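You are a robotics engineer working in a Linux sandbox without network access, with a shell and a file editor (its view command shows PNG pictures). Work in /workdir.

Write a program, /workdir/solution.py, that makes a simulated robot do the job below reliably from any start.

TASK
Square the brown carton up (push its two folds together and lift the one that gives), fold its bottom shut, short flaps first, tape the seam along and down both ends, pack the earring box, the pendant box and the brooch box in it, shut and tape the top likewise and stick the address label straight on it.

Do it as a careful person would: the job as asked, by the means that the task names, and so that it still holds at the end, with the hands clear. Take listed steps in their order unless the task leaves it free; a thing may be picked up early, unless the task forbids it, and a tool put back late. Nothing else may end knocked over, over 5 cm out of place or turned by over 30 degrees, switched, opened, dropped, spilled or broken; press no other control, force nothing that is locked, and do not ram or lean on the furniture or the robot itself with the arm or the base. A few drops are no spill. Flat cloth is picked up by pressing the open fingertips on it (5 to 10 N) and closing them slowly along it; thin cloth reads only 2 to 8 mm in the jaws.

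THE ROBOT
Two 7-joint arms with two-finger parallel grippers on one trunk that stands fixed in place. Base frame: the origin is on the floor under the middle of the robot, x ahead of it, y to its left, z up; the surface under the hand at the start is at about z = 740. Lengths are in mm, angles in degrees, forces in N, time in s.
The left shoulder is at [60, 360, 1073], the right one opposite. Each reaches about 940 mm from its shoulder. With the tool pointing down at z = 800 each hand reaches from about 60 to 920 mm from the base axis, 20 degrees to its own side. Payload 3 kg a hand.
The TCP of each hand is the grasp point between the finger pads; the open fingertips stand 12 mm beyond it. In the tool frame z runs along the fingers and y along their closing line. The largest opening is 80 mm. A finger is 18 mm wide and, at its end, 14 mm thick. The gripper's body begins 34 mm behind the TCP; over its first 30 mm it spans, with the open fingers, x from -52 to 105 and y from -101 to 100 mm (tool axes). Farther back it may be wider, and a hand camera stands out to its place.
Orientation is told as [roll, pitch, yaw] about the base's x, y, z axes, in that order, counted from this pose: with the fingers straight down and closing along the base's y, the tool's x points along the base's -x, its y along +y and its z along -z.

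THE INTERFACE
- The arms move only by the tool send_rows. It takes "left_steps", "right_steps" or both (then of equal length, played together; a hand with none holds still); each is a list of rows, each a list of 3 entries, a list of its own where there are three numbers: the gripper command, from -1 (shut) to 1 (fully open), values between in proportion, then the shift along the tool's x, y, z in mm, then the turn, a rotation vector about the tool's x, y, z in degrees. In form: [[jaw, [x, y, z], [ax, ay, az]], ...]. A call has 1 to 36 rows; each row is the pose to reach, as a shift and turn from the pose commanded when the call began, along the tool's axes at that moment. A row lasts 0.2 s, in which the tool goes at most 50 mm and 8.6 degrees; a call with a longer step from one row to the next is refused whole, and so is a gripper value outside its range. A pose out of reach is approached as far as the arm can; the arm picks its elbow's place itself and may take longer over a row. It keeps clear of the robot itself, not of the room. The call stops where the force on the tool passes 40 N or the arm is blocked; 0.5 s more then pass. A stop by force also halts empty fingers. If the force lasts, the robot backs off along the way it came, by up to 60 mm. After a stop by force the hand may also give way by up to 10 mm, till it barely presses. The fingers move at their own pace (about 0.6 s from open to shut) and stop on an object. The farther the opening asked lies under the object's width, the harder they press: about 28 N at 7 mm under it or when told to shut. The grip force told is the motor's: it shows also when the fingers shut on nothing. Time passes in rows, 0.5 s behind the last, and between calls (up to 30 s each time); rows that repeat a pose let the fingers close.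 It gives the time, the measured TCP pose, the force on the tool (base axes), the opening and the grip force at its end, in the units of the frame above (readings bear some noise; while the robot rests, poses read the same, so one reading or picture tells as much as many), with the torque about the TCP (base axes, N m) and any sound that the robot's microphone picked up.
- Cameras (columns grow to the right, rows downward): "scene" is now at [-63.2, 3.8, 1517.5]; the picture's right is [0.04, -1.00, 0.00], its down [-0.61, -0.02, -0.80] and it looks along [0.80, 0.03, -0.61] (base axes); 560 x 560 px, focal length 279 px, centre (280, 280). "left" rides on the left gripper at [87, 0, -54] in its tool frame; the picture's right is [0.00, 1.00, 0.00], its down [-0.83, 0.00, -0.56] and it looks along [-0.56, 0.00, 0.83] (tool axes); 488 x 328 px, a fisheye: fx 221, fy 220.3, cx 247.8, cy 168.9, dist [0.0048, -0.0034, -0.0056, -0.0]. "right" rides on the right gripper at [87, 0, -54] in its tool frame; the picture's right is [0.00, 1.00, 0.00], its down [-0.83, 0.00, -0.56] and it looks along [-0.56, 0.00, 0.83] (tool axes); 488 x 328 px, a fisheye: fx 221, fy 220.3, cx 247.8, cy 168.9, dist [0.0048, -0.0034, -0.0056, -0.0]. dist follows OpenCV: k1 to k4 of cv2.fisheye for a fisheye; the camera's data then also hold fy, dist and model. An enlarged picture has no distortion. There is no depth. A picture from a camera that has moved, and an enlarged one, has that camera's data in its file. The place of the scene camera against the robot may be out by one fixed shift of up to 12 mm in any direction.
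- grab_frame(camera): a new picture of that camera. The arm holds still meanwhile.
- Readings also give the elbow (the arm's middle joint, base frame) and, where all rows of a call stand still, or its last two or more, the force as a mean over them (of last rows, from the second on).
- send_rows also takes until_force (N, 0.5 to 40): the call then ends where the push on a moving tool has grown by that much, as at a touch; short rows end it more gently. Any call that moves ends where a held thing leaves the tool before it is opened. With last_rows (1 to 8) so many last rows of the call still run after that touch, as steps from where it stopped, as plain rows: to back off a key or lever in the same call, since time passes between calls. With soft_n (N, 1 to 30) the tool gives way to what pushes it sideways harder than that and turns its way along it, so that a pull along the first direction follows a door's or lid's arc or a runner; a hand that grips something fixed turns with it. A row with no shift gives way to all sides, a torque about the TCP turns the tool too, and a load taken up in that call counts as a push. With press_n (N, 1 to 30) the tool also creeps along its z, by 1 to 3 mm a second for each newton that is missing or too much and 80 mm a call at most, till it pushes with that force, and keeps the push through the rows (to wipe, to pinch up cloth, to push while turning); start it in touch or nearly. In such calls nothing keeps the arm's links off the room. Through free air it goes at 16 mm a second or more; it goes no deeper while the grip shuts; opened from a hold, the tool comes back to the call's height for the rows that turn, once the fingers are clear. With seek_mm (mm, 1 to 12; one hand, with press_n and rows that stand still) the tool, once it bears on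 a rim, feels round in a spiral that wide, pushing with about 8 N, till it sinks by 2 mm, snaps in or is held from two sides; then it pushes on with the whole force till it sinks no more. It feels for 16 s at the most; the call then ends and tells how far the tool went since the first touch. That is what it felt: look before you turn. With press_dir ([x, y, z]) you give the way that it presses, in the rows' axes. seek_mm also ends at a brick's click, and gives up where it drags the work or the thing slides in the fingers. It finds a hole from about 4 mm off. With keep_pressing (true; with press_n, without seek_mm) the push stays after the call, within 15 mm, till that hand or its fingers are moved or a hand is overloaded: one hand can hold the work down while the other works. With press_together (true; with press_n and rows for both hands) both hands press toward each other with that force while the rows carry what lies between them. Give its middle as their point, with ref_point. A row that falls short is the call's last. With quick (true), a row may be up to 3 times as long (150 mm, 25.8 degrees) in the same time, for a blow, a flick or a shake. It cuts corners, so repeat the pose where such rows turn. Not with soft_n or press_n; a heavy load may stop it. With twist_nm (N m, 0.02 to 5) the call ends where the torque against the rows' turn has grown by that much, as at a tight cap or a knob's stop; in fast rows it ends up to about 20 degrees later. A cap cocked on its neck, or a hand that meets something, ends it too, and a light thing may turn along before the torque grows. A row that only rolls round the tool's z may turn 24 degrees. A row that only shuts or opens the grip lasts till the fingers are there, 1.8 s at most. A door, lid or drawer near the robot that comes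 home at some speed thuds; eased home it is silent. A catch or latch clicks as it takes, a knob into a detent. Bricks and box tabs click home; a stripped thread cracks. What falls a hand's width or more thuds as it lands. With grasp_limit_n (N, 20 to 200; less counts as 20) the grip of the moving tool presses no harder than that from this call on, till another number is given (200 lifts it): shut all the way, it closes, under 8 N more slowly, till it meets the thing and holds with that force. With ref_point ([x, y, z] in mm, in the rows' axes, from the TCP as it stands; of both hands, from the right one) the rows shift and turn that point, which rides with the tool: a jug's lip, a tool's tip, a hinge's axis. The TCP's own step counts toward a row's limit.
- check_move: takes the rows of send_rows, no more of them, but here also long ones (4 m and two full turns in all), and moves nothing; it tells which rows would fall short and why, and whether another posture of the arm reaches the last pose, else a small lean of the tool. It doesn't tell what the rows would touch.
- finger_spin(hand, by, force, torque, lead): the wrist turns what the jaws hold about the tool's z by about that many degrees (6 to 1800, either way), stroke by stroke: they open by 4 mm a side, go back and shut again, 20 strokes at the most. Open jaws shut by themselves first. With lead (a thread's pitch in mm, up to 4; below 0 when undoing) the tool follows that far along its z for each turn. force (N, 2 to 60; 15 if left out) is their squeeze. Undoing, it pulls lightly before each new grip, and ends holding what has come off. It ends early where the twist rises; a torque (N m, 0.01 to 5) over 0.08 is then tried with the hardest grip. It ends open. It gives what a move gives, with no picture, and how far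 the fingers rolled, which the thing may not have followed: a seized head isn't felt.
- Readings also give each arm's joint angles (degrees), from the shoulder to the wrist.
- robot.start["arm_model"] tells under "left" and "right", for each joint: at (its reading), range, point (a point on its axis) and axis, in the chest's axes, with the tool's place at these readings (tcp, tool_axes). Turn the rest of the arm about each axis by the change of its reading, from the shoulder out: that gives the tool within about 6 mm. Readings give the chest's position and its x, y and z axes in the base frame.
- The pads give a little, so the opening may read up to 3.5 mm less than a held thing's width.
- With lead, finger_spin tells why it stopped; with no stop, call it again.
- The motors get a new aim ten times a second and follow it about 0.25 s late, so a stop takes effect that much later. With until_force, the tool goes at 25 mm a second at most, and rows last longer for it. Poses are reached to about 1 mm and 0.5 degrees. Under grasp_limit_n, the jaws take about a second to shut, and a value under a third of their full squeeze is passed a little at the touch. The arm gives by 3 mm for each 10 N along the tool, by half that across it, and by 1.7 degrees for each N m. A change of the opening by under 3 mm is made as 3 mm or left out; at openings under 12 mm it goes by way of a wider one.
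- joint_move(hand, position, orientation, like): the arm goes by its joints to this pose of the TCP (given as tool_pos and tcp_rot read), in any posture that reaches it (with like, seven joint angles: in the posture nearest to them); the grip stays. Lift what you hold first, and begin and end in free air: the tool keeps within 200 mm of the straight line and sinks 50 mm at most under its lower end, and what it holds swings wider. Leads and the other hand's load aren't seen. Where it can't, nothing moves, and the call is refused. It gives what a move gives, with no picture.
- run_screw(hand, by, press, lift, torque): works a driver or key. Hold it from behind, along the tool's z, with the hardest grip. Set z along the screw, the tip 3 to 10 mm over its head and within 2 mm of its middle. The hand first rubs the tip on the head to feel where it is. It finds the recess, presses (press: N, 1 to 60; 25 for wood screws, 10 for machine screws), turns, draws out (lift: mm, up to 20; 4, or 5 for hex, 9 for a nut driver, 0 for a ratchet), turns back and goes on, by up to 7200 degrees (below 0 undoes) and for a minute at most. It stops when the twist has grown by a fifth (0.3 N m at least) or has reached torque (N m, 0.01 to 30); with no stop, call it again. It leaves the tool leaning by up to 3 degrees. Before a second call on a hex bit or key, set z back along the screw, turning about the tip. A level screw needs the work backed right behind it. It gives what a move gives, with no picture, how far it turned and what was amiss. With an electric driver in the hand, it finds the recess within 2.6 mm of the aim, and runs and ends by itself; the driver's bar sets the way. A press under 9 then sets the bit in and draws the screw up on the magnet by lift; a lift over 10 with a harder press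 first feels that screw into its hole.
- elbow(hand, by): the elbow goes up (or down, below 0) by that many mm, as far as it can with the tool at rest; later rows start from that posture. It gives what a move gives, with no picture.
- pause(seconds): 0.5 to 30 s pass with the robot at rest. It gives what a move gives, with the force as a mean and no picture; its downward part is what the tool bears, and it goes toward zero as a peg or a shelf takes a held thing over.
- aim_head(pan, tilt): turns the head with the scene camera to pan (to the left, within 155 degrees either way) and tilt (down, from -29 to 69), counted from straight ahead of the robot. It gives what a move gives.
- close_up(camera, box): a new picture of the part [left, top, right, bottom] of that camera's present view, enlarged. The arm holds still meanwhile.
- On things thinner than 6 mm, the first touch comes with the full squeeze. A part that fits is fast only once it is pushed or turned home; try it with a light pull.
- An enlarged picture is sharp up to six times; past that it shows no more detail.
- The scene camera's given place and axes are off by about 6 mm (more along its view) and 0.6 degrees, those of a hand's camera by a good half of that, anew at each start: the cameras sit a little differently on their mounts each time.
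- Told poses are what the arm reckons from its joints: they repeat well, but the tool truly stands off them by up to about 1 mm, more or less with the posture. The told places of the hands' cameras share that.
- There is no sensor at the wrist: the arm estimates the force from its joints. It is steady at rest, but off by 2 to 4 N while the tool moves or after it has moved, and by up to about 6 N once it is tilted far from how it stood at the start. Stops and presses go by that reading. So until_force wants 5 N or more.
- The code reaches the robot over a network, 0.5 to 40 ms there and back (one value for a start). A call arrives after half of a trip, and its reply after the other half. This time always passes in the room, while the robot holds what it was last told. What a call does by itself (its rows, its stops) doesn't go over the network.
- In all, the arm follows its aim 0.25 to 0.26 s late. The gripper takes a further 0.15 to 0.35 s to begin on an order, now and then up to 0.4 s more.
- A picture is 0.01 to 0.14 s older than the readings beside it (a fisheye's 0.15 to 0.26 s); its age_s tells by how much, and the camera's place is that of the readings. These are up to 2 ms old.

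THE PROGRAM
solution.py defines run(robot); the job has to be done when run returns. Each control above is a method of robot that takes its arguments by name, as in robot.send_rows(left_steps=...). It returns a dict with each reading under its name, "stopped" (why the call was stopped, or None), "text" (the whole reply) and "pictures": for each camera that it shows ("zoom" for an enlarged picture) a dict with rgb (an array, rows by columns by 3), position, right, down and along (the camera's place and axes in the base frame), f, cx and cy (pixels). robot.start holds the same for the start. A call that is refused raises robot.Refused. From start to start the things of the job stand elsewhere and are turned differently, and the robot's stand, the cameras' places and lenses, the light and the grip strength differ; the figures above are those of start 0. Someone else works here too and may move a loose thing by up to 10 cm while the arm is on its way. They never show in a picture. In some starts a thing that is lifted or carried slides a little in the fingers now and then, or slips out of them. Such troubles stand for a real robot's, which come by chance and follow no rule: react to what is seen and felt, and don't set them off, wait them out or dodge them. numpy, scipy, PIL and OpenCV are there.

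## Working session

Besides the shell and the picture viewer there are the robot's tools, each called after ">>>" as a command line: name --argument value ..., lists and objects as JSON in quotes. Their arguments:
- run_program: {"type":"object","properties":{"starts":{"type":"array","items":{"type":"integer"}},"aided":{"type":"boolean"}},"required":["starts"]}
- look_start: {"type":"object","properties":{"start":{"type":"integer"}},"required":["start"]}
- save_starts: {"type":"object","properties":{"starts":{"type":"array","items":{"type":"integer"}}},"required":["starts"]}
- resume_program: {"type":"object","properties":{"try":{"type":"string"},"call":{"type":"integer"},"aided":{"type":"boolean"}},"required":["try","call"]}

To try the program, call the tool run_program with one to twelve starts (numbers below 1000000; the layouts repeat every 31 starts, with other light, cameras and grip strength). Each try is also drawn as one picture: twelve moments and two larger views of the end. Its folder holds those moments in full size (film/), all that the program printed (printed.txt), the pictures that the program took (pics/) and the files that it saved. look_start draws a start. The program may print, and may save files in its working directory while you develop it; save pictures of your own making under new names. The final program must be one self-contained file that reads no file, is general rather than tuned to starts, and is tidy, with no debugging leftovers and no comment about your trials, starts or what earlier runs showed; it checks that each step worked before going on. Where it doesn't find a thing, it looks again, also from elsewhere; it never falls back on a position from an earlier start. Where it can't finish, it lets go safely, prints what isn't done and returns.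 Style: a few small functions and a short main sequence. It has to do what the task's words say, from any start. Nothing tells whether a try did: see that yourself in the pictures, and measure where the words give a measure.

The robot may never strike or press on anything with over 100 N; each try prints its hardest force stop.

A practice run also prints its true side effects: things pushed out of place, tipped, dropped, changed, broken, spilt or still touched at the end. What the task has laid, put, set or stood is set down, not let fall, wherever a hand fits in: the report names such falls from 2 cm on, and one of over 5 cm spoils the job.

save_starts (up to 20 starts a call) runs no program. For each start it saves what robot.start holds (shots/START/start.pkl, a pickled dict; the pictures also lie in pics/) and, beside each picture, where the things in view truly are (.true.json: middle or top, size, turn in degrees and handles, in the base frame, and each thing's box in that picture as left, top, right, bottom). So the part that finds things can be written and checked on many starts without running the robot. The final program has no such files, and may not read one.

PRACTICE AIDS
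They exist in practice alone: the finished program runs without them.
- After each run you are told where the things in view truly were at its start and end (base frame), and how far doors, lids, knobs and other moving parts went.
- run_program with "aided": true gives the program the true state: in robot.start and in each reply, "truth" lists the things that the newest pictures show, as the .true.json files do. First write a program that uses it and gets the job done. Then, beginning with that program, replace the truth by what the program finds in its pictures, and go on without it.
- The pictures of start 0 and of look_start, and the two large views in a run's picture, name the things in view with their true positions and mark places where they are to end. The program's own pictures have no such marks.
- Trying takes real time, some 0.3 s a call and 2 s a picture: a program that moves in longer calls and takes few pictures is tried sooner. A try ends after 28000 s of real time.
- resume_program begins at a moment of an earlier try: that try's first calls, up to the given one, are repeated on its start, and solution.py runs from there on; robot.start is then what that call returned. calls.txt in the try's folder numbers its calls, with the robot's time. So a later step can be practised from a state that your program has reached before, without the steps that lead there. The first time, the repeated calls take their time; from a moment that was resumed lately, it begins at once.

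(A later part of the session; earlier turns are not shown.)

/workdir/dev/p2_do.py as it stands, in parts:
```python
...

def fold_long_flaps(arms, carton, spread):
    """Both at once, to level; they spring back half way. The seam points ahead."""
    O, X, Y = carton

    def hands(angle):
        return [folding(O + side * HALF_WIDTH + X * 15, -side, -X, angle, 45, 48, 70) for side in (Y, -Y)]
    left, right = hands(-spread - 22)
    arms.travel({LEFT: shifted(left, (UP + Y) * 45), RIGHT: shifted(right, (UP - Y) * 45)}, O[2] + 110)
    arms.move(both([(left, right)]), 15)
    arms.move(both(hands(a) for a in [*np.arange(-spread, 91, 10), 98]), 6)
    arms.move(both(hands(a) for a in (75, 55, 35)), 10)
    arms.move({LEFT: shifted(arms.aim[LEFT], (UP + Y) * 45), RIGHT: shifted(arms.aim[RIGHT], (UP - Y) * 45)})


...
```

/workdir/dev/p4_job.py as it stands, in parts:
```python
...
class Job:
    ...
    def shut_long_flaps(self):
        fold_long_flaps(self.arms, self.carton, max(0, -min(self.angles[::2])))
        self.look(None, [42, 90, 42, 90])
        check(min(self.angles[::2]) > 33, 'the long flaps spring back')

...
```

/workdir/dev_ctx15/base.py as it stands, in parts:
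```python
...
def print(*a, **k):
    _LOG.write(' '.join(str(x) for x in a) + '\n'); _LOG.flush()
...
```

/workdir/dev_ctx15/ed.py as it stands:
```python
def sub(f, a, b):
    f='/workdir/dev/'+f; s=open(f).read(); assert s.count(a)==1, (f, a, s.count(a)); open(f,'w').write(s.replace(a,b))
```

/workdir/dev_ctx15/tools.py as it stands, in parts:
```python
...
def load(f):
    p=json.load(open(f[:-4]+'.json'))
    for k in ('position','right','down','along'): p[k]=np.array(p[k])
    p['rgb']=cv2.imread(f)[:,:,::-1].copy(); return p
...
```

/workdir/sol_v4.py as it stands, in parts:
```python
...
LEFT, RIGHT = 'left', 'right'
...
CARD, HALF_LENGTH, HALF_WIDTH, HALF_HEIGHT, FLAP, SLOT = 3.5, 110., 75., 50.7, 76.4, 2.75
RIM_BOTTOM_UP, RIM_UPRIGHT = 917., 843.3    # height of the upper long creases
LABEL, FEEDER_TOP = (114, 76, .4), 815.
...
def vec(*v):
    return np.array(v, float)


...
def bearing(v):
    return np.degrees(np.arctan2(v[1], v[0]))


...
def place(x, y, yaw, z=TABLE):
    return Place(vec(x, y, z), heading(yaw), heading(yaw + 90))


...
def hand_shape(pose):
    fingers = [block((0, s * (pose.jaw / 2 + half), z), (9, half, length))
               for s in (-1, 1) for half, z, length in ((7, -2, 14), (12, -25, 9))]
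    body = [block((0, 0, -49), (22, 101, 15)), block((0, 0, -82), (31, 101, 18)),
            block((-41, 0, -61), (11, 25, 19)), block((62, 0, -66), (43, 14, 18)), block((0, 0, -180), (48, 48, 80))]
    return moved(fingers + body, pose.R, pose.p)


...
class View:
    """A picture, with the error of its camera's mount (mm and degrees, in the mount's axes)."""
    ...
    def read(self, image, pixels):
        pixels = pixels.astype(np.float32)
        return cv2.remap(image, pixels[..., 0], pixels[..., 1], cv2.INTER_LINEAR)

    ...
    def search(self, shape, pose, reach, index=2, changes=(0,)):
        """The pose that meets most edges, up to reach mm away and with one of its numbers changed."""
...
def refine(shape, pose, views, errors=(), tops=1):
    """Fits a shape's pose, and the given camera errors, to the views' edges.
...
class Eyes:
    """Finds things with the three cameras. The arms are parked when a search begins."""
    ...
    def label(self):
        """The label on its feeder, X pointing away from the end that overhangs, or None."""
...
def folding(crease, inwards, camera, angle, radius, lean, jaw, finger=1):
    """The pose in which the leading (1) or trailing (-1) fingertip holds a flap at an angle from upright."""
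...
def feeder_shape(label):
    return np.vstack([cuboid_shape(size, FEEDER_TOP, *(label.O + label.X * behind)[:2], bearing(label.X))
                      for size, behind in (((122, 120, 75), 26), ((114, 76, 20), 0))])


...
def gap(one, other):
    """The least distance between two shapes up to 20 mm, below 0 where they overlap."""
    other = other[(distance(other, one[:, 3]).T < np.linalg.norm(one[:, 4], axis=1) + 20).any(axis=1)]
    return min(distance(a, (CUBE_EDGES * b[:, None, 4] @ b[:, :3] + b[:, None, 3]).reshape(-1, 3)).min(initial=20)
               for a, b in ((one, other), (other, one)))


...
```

View /workdir/m2.png

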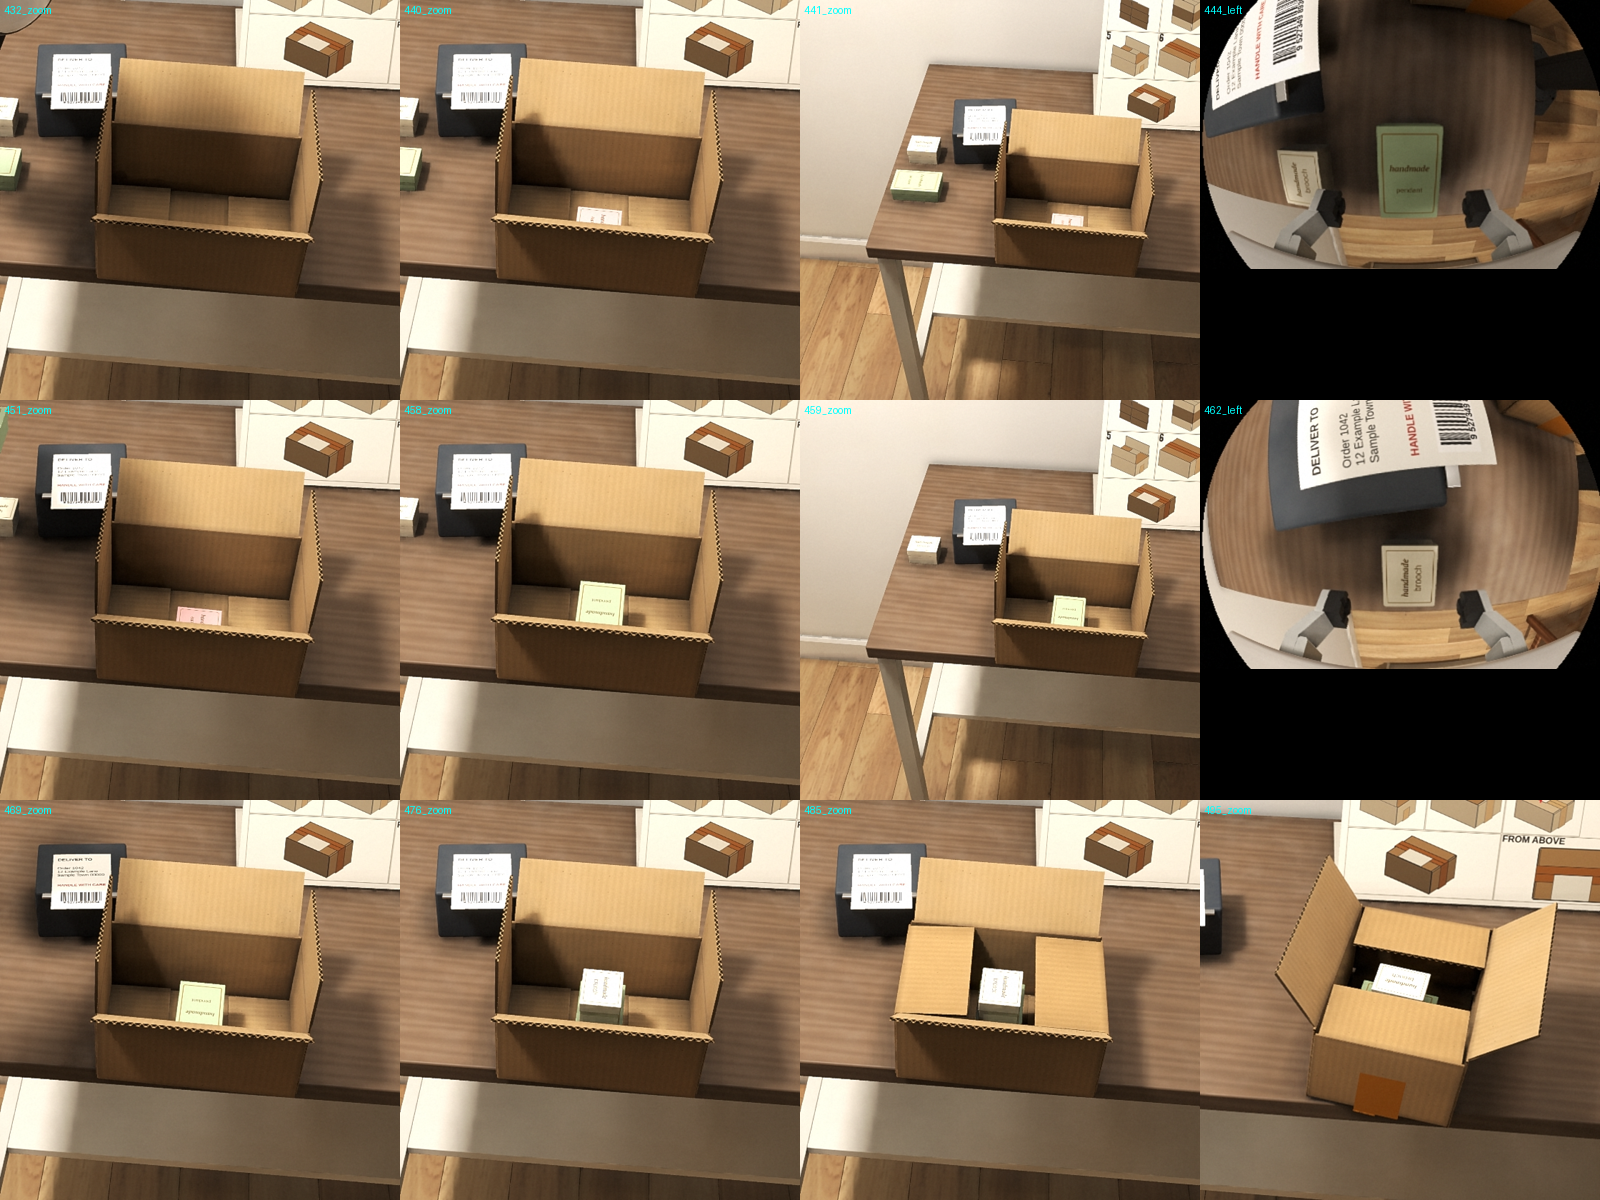

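```bash
cd /workdir; cat > dev/t40.py <<'E'
import sys, json, numpy as np
sys.path.insert(0,'/workdir')
import sol_v4 as S
from sol_v4 import *
E
grep -n "def hand_shape" -A16 sol_v4.py; grep -n "def label(" -A25 sol_v4.py; grep -n "^HALF_\|^RIM\|^TABLE\|^FEEDER\|^CARD" sol_v4.py; grep -n "def hold_long_flaps" -A28 sol_v4.py; grep -n "def standing(" -A22 sol_v4.py; cat runs/121_start271/pics/495_zoom.json | head -c 700; ls runs/121_start271/film; ls dev/*.py | tr '\n' ' '; cat dev/t27.py | head -30
```

```text
336:def hand_shape(pose):
337-    fingers = [block((0, s * (pose.jaw / 2 + half), z), (9, half, length))
338-               for s in (-1, 1) for half, z, length in ((7, -2, 14), (12, -25, 9))]
339-    body = [block((0, 0, -49), (22, 101, 15)), block((0, 0, -82), (31, 101, 18)),
340-            block((-41, 0, -61), (11, 25, 19)), block((62, 0, -66), (43, 14, 18)), block((0, 0, -180), (48, 48, 80))]
341-    return moved(fingers + body, pose.R, pose.p)
342-
343-
344-# ----------------------------------------------------------------- cameras
345-
346-class View:
347-    """A picture, with the error of its camera's mount (mm and degrees, in the mount's axes)."""
348-
349-    def __init__(self, picture, error, hand=None):
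350-        self.picture, self.error, self.maps = picture, error, {}
351-        self.eye = vec(*picture['position'])
352-        self.mount = hand.R if hand else np.eye(3)
642:    def label(self):
643-        """The label on its feeder, X pointing away from the end that overhangs, or None."""
644-        shape = partial(cuboid_shape, LABEL, FEEDER_TOP)
645-        for view in self.looks(vec(820, 120, FEEDER_TOP), 280):
646-            pale, corner = self.paleness(view, FEEDER_TOP)
647-            for outline in cv2.findContours(pale.astype(np.uint8), cv2.RETR_EXTERNAL, cv2.CHAIN_APPROX_NONE)[0]:
648-                patch = cv2.moments(outline)
649-                if .9 < patch['m00'] / np.prod(LABEL[:2]) < 1.25:
650-                    middle = corner + vec(patch['m01'], patch['m10']) / patch['m00']
651-                    pose, share = refine(shape, view.search(shape, vec(*middle, 0), 4, 2, range(-60, 61, 2)), [view])
652-                    if share > .65:
653-                        self.feeder = feeder_shape(place(*pose, FEEDER_TOP))
654-                        return place(*pose, FEEDER_TOP)
655-        return None
656-
657-    def label_on(self, carton):
658-        """The label on the carton's left flap, or None."""
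659-        middle = carton.O + carton.Y * 35 + UP * 2
660-        view, shape = self.head(middle, 150), partial(cuboid_shape, LABEL, middle[2])
661-        pose = view.search(shape, vec(*middle[:2], bearing(carton.X)), 40, 2, range(-30, 31, 2))
662-        pose, share = refine(shape, pose, [view])
663-        return place(*pose, middle[2]) if share > .75 else None
664-
665-    def gun_below(self):
666-        """From the right hand: where to take the lying tape gun, X pointing to its roller, or None."""
667-        view, corner, parts = self.hand(RIGHT), vec(480, -800), {}
22:TABLE = 740.
25:CARD, HALF_LENGTH, HALF_WIDTH, HALF_HEIGHT, FLAP, SLOT = 3.5, 110., 75., 50.7, 76.4, 2.75
26:RIM_BOTTOM_UP, RIM_UPRIGHT = 917., 843.3    # height of the upper long creases
962:def hold_long_flaps(arms, carton):
963-    """The left fingers get astride both long flaps and press them down."""
964-    O, X, Y = carton
965-
966-    def astride(angle, press=0):
967-        return Pose(O - X * 80 + UP * (12 + CARD + 60 * cos(angle) - press), axes(-UP, -X),
968-                    min(80, 2 * (HALF_WIDTH - 60 * sin(angle) + CARD * cos(angle))))
969-    arms.travel({LEFT: astride(30, -25)}, O[2] + 110)
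970-    arms.move({LEFT: [astride(a) for a in range(30, 91, 4)] + [astride(90, 10)]}, 5)
971-    check(arms.force(LEFT)[2] < 26, 'the long flaps do not go down')
972-
973-
974-def tape_seam(arms, carton):
975-    """Up the far end and along the seam. The left hand gives way once the tape holds the flaps down."""
976-    gun = partial(gun_at, carton)
977-    for x in (113, 109, 106):       # further in, until the tape's end sticks
978-        arms.move({RIGHT: gun(x, -40, -1)}, 4)
979-        if arms.heard('rip'):
980-            break
981-    arms.move({RIGHT: gun(104, 2, -1)}, 4)
982-    check(arms.heard('rip'), 'no tape is heard to come off the roll')
983-    arms.move({RIGHT: [gun(107, 22, -1), gun(102, 22, 1), gun(98, 14, 3), gun(90, 11, 3), gun(40, 11, 3)]}, 4, 3)
984-    check(arms.width(RIGHT) < 25, 'the roller is caught at the far edge')
985-    arms.shift(LEFT, UP * 30, 6)
986-    arms.shift(LEFT, carton.Y * 170 + UP * 20, 35)
987-    arms.move({RIGHT: [gun(10, 10, 12), gun(-100, 10, 12), gun(-105, 9, 35)]}, 6, 5)
988-
989-
990-def tape_near_end(arms, carton):
564:    def standing(self, guess, flaps):
565-        """The standing carton and the angles of its upper flaps, which are expected near flaps."""
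566-        shape = partial(standing_shape, guess.O[2])
567-        for view in self.looks(guess.O - UP * 40, 230):
568-            for reach, turns, swing in ((20, range(-6, 7, 2), 20), (120, range(-90, 91, 4), 90)):
569-                pose = view.search(shape, vec(*guess.O[:2], bearing(guess.X), 0, *flaps), reach, 2, turns)
570-                for k in range(4, len(pose)):
571-                    pose = view.search(shape, pose, 0, k, [a for a in range(-swing, swing + 1, 5) if pose[k] + a < 105])
572-                fits = [refine(shape, view.search(shape, pose, 10, 2, [change]), [view]) for change in (-3, 0, 3)]
573-                pose, share = max(fits, key=lambda fit: fit[1])
574-                if share > .55:
575-                    return place(*pose[:3], guess.O[2]), pose[4:]
576-        raise Failed('the standing carton is not to be seen')
577-
578-    def taped(self, carton):
579-        """Whether tape covers the whole seam and goes at least 30 mm down the near end."""
580-        O, X, Y = carton
581-        view = self.head(O - UP * 40, 230)
582-
583-        def covered(start, way, distances):
584-            line = start + UP * 2 + np.outer(distances, way)
585-            redness = tint(view.colours(line + np.multiply.outer([-60, -9, 9, 60], Y)[:, None])).sum(axis=2)
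586-            return np.mean(redness[1:3].min(axis=0) - redness[[0, 3]].mean(axis=0) > .3) > .9
{"position": [-72.8, 10.1, 1501.2], "right": [0.1091, -0.994, 0.0001], "down": [-0.7268, -0.0798, -0.6822], "along": [0.6781, 0.0744, -0.7312], "f": 1270.0, "cx": 6.0, "cy": 367.3, "age_s": 0.048}00_0s.png
01_47s.png
02_70s.png
03_110s.png
04_142s.png
05_217s.png
06_278s.png
07_402s.png
08_498s.png
09_698s.png
10_817s.png
11_949s.png
dev/aid.py dev/base.py dev/cfg.py dev/e1.py dev/e10.py dev/e11.py dev/e12.py dev/e13.py dev/e14.py dev/e15.py dev/e16.py dev/e17.py dev/e18.py dev/e19.py dev/e2.py dev/e20.py dev/e3.py dev/e30.py dev/e31.py dev/e32.py dev/e33.py dev/e34.py dev/e35.py dev/e4.py dev/e40.py dev/e41.py dev/e42.py dev/e43.py dev/e44.py dev/e45.py dev/e46.py dev/e5.py dev/e50.py dev/e51.py dev/e52.py dev/e6.py dev/e7.py dev/e8.py dev/e9.py dev/ed.py dev/flaps.py dev/gun.py dev/k1.py dev/k2.py dev/kin.py dev/m1.py dev/m2.py dev/m3.py dev/m4.py dev/m5.py dev/p0_core.py dev/p1_see.py dev/p2_do.py dev/p3_box.py dev/p4_job.py dev/stub.py dev/t1.py dev/t10.py dev/t11.py dev/t12.py dev/t13.py dev/t14.py dev/t15.py dev/t16.py dev/t17.py dev/t18.py dev/t19.py dev/t2.py dev/t20.py dev/t21.py dev/t22.py dev/t23.py dev/t24.py dev/t25.py dev/t26.py dev/t27.py dev/t3.py dev/t30.py dev/t31.py dev/t32.py dev/t33.py dev/t34.py dev/t35.py dev/t36.py dev/t37.py dev/t4.py dev/t40.py dev/t41.py dev/t42.py dev/t5.py dev/t6.py dev/t7.py dev/t8.py dev/t9.py dev/tools.py dev/v1.py dev/vis0.py dev/vt.py exec(open('/workdir/dev/vt.py').read())
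"""unaided runs: the program's own head pictures: bottom taped | flipped | packed | end; and rectified end walls with mm marks"""
def views(d):
    out = []
    for j in sorted(glob.glob(d + '/pics/*_zoom.json')):
        pic = json.load(open(j))
        if 'model' in pic or pic['position'][2] < 1400: continue
        pic['rgb'] = cv2.imread(j[:-4] + 'png')[:, :, ::-1].copy(); out.append(pic)
    return out
def tape_share(p):
    t = tint(p['rgb'][120:440, 180:380].astype(float)); return 0
ims = []; walls = []
for d in sys.argv[1:]:
    P = views(d); f_end = P[-2]['f']
    C = [p for p in P if abs(p['f'] / f_end - 1) < .13]
    # pairs of identical windows: taped?/standing/taped? share one window, so find the first run of three
    key = [(round(p['cx']), round(p['cy'])) for p in C]
    k = next(i for i in range(3, len(C) - 2) if max(abs(np.subtract(key[i], key[i + 1]))) < 12 and max(abs(np.subtract(key[i + 1], key[i + 2]))) < 3 and max(abs(np.subtract(key[i + 2], key[i + 3]))) < 3) 
    j = next(i for i in range(k + 2, len(C)) if abs(key[i][1] - key[k + 1][1]) > 30)
    m = max(i for i in range(j, len(C)) if abs(key[i][0] - key[-1][0]) > 35) - 1
    for p in (C[j - 1], C[j], C[m], C[-1]):
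        im = p['rgb'][40:-40, 40:-40].copy(); cv2.putText(im, d.split('start')[1], (10, 40), 0, 1.3, (255, 255, 255), 2); ims.append(im)
    for p, rim, fl in ((C[j - 1], RIM_BOTTOM_UP, []), (C[j], RIM_UPRIGHT, [0] * 4), (C[-1], RIM_UPRIGHT, [])):
        v = View(p, np.zeros(6)); sh = partial(standing_shape, rim)
        pose = v.search(sh, vec(655, -140, -8, 0, *fl), 70, 2, range(-8, 9, 2)); pose, share = refine(sh, pose, [v])
        O, X, Y = place(*pose[:3], rim); a, b = np.meshgrid(np.arange(90, -90, -.75), np.arange(-20, 125, .75))
        im = v.colours(O - X * 113.5 + a[..., None] * Y - b[..., None] * UP + UP * 3.5).astype(np.uint8).copy()
        for z in (0, 50, 100): cv2.line(im, (0, int((z + 20) / .75)), (12, int((z + 20) / .75)), (0, 255, 0))
        cv2.putText(im, d.split('start')[1], (15, 15), 0, .5, (255, 255, 255)); walls.append(im)
sheet(ims, 8, 150); sheet(walls, 9, 130, '/workdir/m1.png')
```

```bash
cd /workdir; cat > dev/t50.py <<'E'
import sys, json, glob, numpy as np, cv2
sys.path.insert(0,'/workdir')
from sol_v4 import *
from multiprocessing import Pool
def views(d):
    out=[]
    for j in sorted(glob.glob(d+'/pics/*_zoom.json')):
        pic=json.load(open(j))
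        if 'model' in pic or pic['position'][2]<1400: continue
        pic['file']=j; out.append(pic)
    return out
def V(p):
    p['rgb']=cv2.imread(p['file'][:-4]+'png')[:,:,::-1].copy(); return View(p,np.zeros(6))
def one(d):
    P=views(d); e=Eyes.__new__(Eyes); lab=None
    for p in P[1:6]:
        e.looks=lambda *a,p=p:[V(p)]
        try: lab=e.label()
        except Exception as x: lab=None
        if lab: break
    if not lab: return d,'no label'
    sh=partial(standing_shape,RIM_UPRIGHT); best=None
    cand=P[-9:-4] if '271' not in d else P[-7:]
    res=[]
    for p in cand:
        v=V(p); pose=v.search(sh,vec(670,-140,-10,0,-46,88,-40,88),60,3,range(-9,10,3)); pose,share=refine(sh,pose,[v]); res.append((share if min(pose[4],pose[6])<-25 else 0,pose))
    if '271' not in d: res=[max(res,key=lambda r:r[0])]
    out=[]
    for share,pose in res:
        O,X,Y=place(*pose[:3],RIM_UPRIGHT); spread=-min(pose[4],pose[6])
        gs=[gap(hand_shape(folding(O+Y*HALF_WIDTH+X*a,-Y,-X,-spread-22,45,48,70)),e.feeder) for a in (15,0,-15,-30)]
        out.append(f'{share:.2f} {pose.round().astype(int)} label {lab.O[:2].round()} {bearing(lab.X):.0f} gaps {np.round(gs,1)}')
    return d,'\n   '.join(out)
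if __name__=='__main__':
    with Pool(8) as pool:
        for r in pool.imap(one,sys.argv[1:]): print(*r,flush=True)
E
nproc; time timeout 100 python3 dev/t50.py runs/121_start271 runs/121_start{253,264,267,268,269,270,272,273,274,275,276} runs/118_start* runs/120_start*
```

```text
2
runs/121_start271 no label
runs/121_start253 no label
runs/121_start264 no label
runs/121_start267 no label
runs/121_start268 no label
runs/121_start269 no label
runs/121_start270 no label
runs/121_start272 no label
runs/121_start273 no label
runs/121_start274 no label
runs/121_start275 no label
runs/121_start276 no label
runs/118_start238 no label
runs/118_start239 no label
runs/118_start241 no label
runs/118_start243 no label
runs/118_start244 no label
runs/118_start248 no label
runs/118_start249 no label
runs/118_start250 no label
runs/118_start251 no label
runs/118_start252 no label
runs/118_start253 no label
runs/118_start254 no label
runs/120_start255 no label
runs/120_start256 no label
runs/120_start257 no label
runs/120_start258 no label
runs/120_start259 no label
runs/120_start260 no label
runs/120_start261 no label
runs/120_start262 no label
runs/120_start263 no label
runs/120_start264 no label
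runs/120_start265 no label
runs/120_start266 no label
real	0m2.109s
user	0m2.868s
sys	0m0.954s
```

```bash
cd /workdir; sed -i 's/for p in P\[1:6\]:/for p in P[:8]:/; s/except Exception as x: lab=None/except Exception as x: lab=None; print(repr(x))/; s/Pool(8)/Pool(2)/' dev/t50.py; timeout 60 python3 dev/t50.py runs/121_start271 | head -20; grep -n "def paleness" -A12 sol_v4.py; grep -n "^class Eyes" -A14 sol_v4.py
```

```text
runs/121_start271 no label
AttributeError("'Eyes' object has no attribute 'table'")
AttributeError("'Eyes' object has no attribute 'table'")
AttributeError("'Eyes' object has no attribute 'table'")
AttributeError("'Eyes' object has no attribute 'table'")
AttributeError("'Eyes' object has no attribute 'table'")
AttributeError("'Eyes' object has no attribute 'table'")
AttributeError("'Eyes' object has no attribute 'table'")
AttributeError("'Eyes' object has no attribute 'table'")
597:    def paleness(self, view, top):
598-        """The table from above at that height, 1 where something is lighter and less brown than the wood.
599-
600-        Also gives the x and y of its corner.
601-        """
602-        corner, size = vec(self.table.front, -280), (450, self.table.left + 262)
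603-        wood = view.plan(TABLE, corner + (20, 280), (320, size[1] - 280)).reshape(-1, 3)
604-        wood = np.median(wood[wood.any(axis=1)], axis=0)
605-        plan = cv2.GaussianBlur(view.plan(top, corner, size), (0, 0), 1.5)
606-        pale = (plan[..., 1] > 1.15 * wood[1]) & (tint(plan).sum(axis=2) < tint(wood).sum() - .15)
607-        pale[:, -1] = False
608-        narrow = cv2.morphologyEx(pale.astype(np.float32), cv2.MORPH_TOPHAT, np.ones((1, 150)))     # not the placard
609-        return narrow, corner
498:class Eyes:
499-    """Finds things with the three cameras. The arms are parked when a search begins."""
500-
501-    def __init__(self, arms):
502-        self.arms, self.robot = arms, arms.robot
503-        self.errors = {camera: np.zeros(6) for camera in ('scene', LEFT, RIGHT)}
504-        self.wide = View(self.robot.start['pictures']['scene'], self.errors['scene'])
505-        self.table = None
506-        self.feeder = np.empty((0, 5, 3))
507-
508-    def head(self, point, radius):
509-        half = radius * self.wide.scale(point)
510-        middle = np.clip(self.wide.project(point), half, len(self.wide.rgb) - half - 1)
511-        box = np.r_[middle - half, middle + half].round().astype(int).tolist()
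512-        return View(self.robot.close_up(camera='scene', box=box)['pictures']['zoom'], self.errors['scene'])
```

```bash
cd /workdir; sed -i 's/e=Eyes.__new__(Eyes); lab=None/e=Eyes.__new__(Eyes); lab=None; import types; e.table=types.SimpleNamespace(front=580,left=300)/' dev/t50.py; time timeout 110 python3 dev/t50.py runs/121_start271 runs/121_start{253,264,267,268,269,270,272,273,274,275,276} runs/118_start{238,239,241,243,244,248,249,250,251,252,254}  runs/120_start{255,256,257,258,259,260,261,262,263,265,266} | grep -v Error
```

```text
runs/121_start271 0.24 [ 675 -120   -8   -6  -46   83  -44   87] label [838. 148.] 7 gaps [14.9 20.  20.  20. ]
   0.79 [ 688 -131  -13   -2  -47   87  -35   88] label [838. 148.] 7 gaps [-11.6  -2.3   9.6  20. ]
   0.79 [ 688 -131  -13   -2  -47   87  -35   88] label [838. 148.] 7 gaps [-11.7  -2.4   9.5  20. ]
   0.78 [ 688 -131  -13   -2  -47   87  -35   88] label [838. 148.] 7 gaps [-11.6  -2.4   9.5  20. ]
   0.79 [ 688 -131  -13   -2  -47   87  -35   88] label [838. 148.] 7 gaps [-11.6  -2.4   9.5  20. ]
   0.78 [ 688 -131  -13   -2  -47   87  -35   88] label [838. 148.] 7 gaps [-11.6  -2.3   9.6  20. ]
   0.78 [ 688 -131  -13   -2  -47   87  -35   88] label [838. 148.] 7 gaps [-11.7  -2.4   9.5  20. ]
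runs/121_start253 0.32 [ 638 -174   -8   -6  -50   96  -42   97] label [840.  -0.] 0 gaps [20. 20. 20. 20.]
runs/121_start264 0.24 [ 718 -202  -10   -1  -46   88  -41   88] label [873. -18.] 0 gaps [19.2 20.  20.  20. ]
runs/121_start267 0.23 [ 639 -155   -9   -6  -46   87  -39   93] label [809. 221.] 11 gaps [20. 20. 20. 20.]
runs/121_start268 0.30 [ 625 -185   -8   -5  -49   93  -29   85] label [831. 153.] 7 gaps [20. 20. 20. 20.]
runs/121_start269 0.31 [ 623 -193   -9   -7  -45   92  -33   98] label [865.  55.] -4 gaps [20. 20. 20. 20.]
runs/121_start270 0.23 [ 648 -159   -9   -1  -46   87  -43   88] label [857.  -1.] 0 gaps [20. 20. 20. 20.]
runs/121_start272 0.30 [ 633 -163  -10   -7  -45   81  -41   69] label [841. 142.] -0 gaps [20. 20. 20. 20.]
runs/121_start273 no label
runs/121_start274 no label
runs/121_start275 0.35 [ 639 -177   -7   -2  -46   86  -37   87] label [859. 135.] 18 gaps [20. 20. 20. 20.]
runs/121_start276 0.36 [ 731 -161   -9   -3  -46   89  -38   88] label [835. 113.] 16 gaps [-15.2 -12.3 -12.   -3.1]
runs/118_start238 0.40 [ 641 -169   -7   -2  -46   88  -47   88] label [881.  64.] -3 gaps [20. 20. 20. 20.]
runs/118_start239 0.30 [ 622 -188  -10   -6  -45   87  -44   82] label [828. -12.] -0 gaps [20. 20. 20. 20.]
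runs/118_start241 0.31 [ 738 -157   -7   -2  -46   85  -38   87] label [847. 142.] -0 gaps [-10.6 -10.6  -1.7  12.6]
runs/118_start243 0.30 [ 730 -183   -9   -3  -46   83  -39   88] label [831.  78.] 25 gaps [-19.2 -13.5 -13.5  -8.2]
runs/118_start244 0.27 [ 640 -190   -8   -7  -45   94  -31   69] label [856. 136.] 18 gaps [20. 20. 20. 20.]
runs/118_start248 0.25 [ 641 -175   -6   -4  -50   87  -32   82] label [806.  19.] 0 gaps [20. 20. 20. 20.]
runs/118_start249 0.43 [ 690 -158  -13    2  -46   88  -30   87] label [923. 187.] -1 gaps [20. 20. 20. 20.]
runs/118_start250 0.27 [ 648 -193   -9   -8  -51   89  -43   82] label [868.  94.] -4 gaps [20. 20. 20. 20.]
runs/118_start251 0.34 [ 650 -182   -6   -2  -46   86  -38   87] label [898.   2.] -8 gaps [20. 20. 20. 20.]
runs/118_start252 0.29 [ 634 -160   -6    0  -46   90  -36   87] label [839. 122.] 0 gaps [20. 20. 20. 20.]
runs/118_start254 0.32 [ 636 -160   -5    0  -46   88  -39   87] label [840.  49.] 1 gaps [20. 20. 20. 20.]
runs/120_start255 0.33 [ 647 -162   -7    0  -46   90  -41   88] label [859.  40.] -0 gaps [20. 20. 20. 20.]
numpy/_core/fromnumeric.py:3860: RuntimeWarning: Mean of empty slice.
  return _methods._mean(a, axis=axis, dtype=dtype,
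numpy/_core/_methods.py:136: RuntimeWarning: invalid value encountered in divide
  ret = um.true_divide(
numpy/_core/fromnumeric.py:3860: RuntimeWarning: Mean of empty slice.
  return _methods._mean(a, axis=axis, dtype=dtype,
numpy/_core/_methods.py:136: RuntimeWarning: invalid value encountered in divide
  ret = um.true_divide(

real	1m50.019s
user	0m0.538s
sys	0m0.053s
```

```bash
cd /workdir/dev; python3 - <<'E'
exec(open('ed.py').read())
sub('p2_do.py','''def fold_long_flaps(arms, carton, spread):
    """Both at once, to level; they spring back half way. The seam points ahead."""
    O, X, Y = carton

    def hands(angle):
        return [folding(O + side * HALF_WIDTH + X * 15, -side, -X, angle, 45, 48, 70) for side in (Y, -Y)]
    left, right = hands(-spread - 22)
''','''def fold_long_flaps(arms, carton, spread, feeder):
    """Both at once, to level; they spring back half way. The seam points ahead."""
    O, X, Y = carton

    def hands_at(x, angle):
        return [folding(O + side * HALF_WIDTH + X * x, -side, -X, angle, 45, 48, 70) for side in (Y, -Y)]

    def room(x):
        """Between the left hand and the label's feeder, as far as it matters."""
        return min(10, gap(hand_shape(hands_at(x, -spread - 22)[0]), feeder))
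    hands = partial(hands_at, max((15, 0, -15, -30), key=room))
    left, right = hands(-spread - 22)
''')
sub('p4_job.py','max(0, -min(self.angles[::2])))','max(0, -min(self.angles[::2])), self.eyes.feeder)')
E
cd /workdir; ./final.sh; diff sol_v4.py solution.py; awk 'length>120' solution.py | wc -l; python3 - <<'E'
from solution import *
class A:
    aim={}
    def travel(s,d,h): s.aim=dict(d); print('travel',d[LEFT].p.round(),d[RIGHT].p.round())
    def move(s,*a,**k): pass
f=feeder_shape(place(838,148,7,FEEDER_TOP))
for c in (place(688,-131,-13,RIM_UPRIGHT),place(640,-170,-6,RIM_UPRIGHT),place(688,-131,-13,RIM_BOTTOM_UP)):
    fold_long_flaps(A(),c,47 if c.O[2]<900 else 0,f); fold_long_flaps(A(),c,47 if c.O[2]<900 else 0,np.empty((0,5,3)))
E
```

```text
872c872
< def fold_long_flaps(arms, carton, spread):
---
> def fold_long_flaps(arms, carton, spread, feeder):
876,877c876,882
<     def hands(angle):
<         return [folding(O + side * HALF_WIDTH + X * 15, -side, -X, angle, 45, 48, 70) for side in (Y, -Y)]
---
>     def hands_at(x, angle):
>         return [folding(O + side * HALF_WIDTH + X * x, -side, -X, angle, 45, 48, 70) for side in (Y, -Y)]
> 
>     def room(x):
>         """Between the left hand and the label's feeder, as far as it matters."""
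>         return min(10, gap(hand_shape(hands_at(x, -spread - 22)[0]), feeder))
>     hands = partial(hands_at, max((15, 0, -15, -30), key=room))
1419c1424
<         fold_long_flaps(self.arms, self.carton, max(0, -min(self.angles[::2])))
---
>         fold_long_flaps(self.arms, self.carton, max(0, -min(self.angles[::2])), self.eyes.feeder)
0
travel [704.  73. 872.] [ 613. -321.  872.]
travel [748.  63. 872.] [ 657. -332.  872.]
travel [676.  30. 872.] [ 634. -373.  872.]
travel [676.  30. 872.] [ 634. -373.  872.]
travel [744.  44. 977.] [ 662. -312.  977.]
travel [744.  44. 977.] [ 662. -312.  977.]
```

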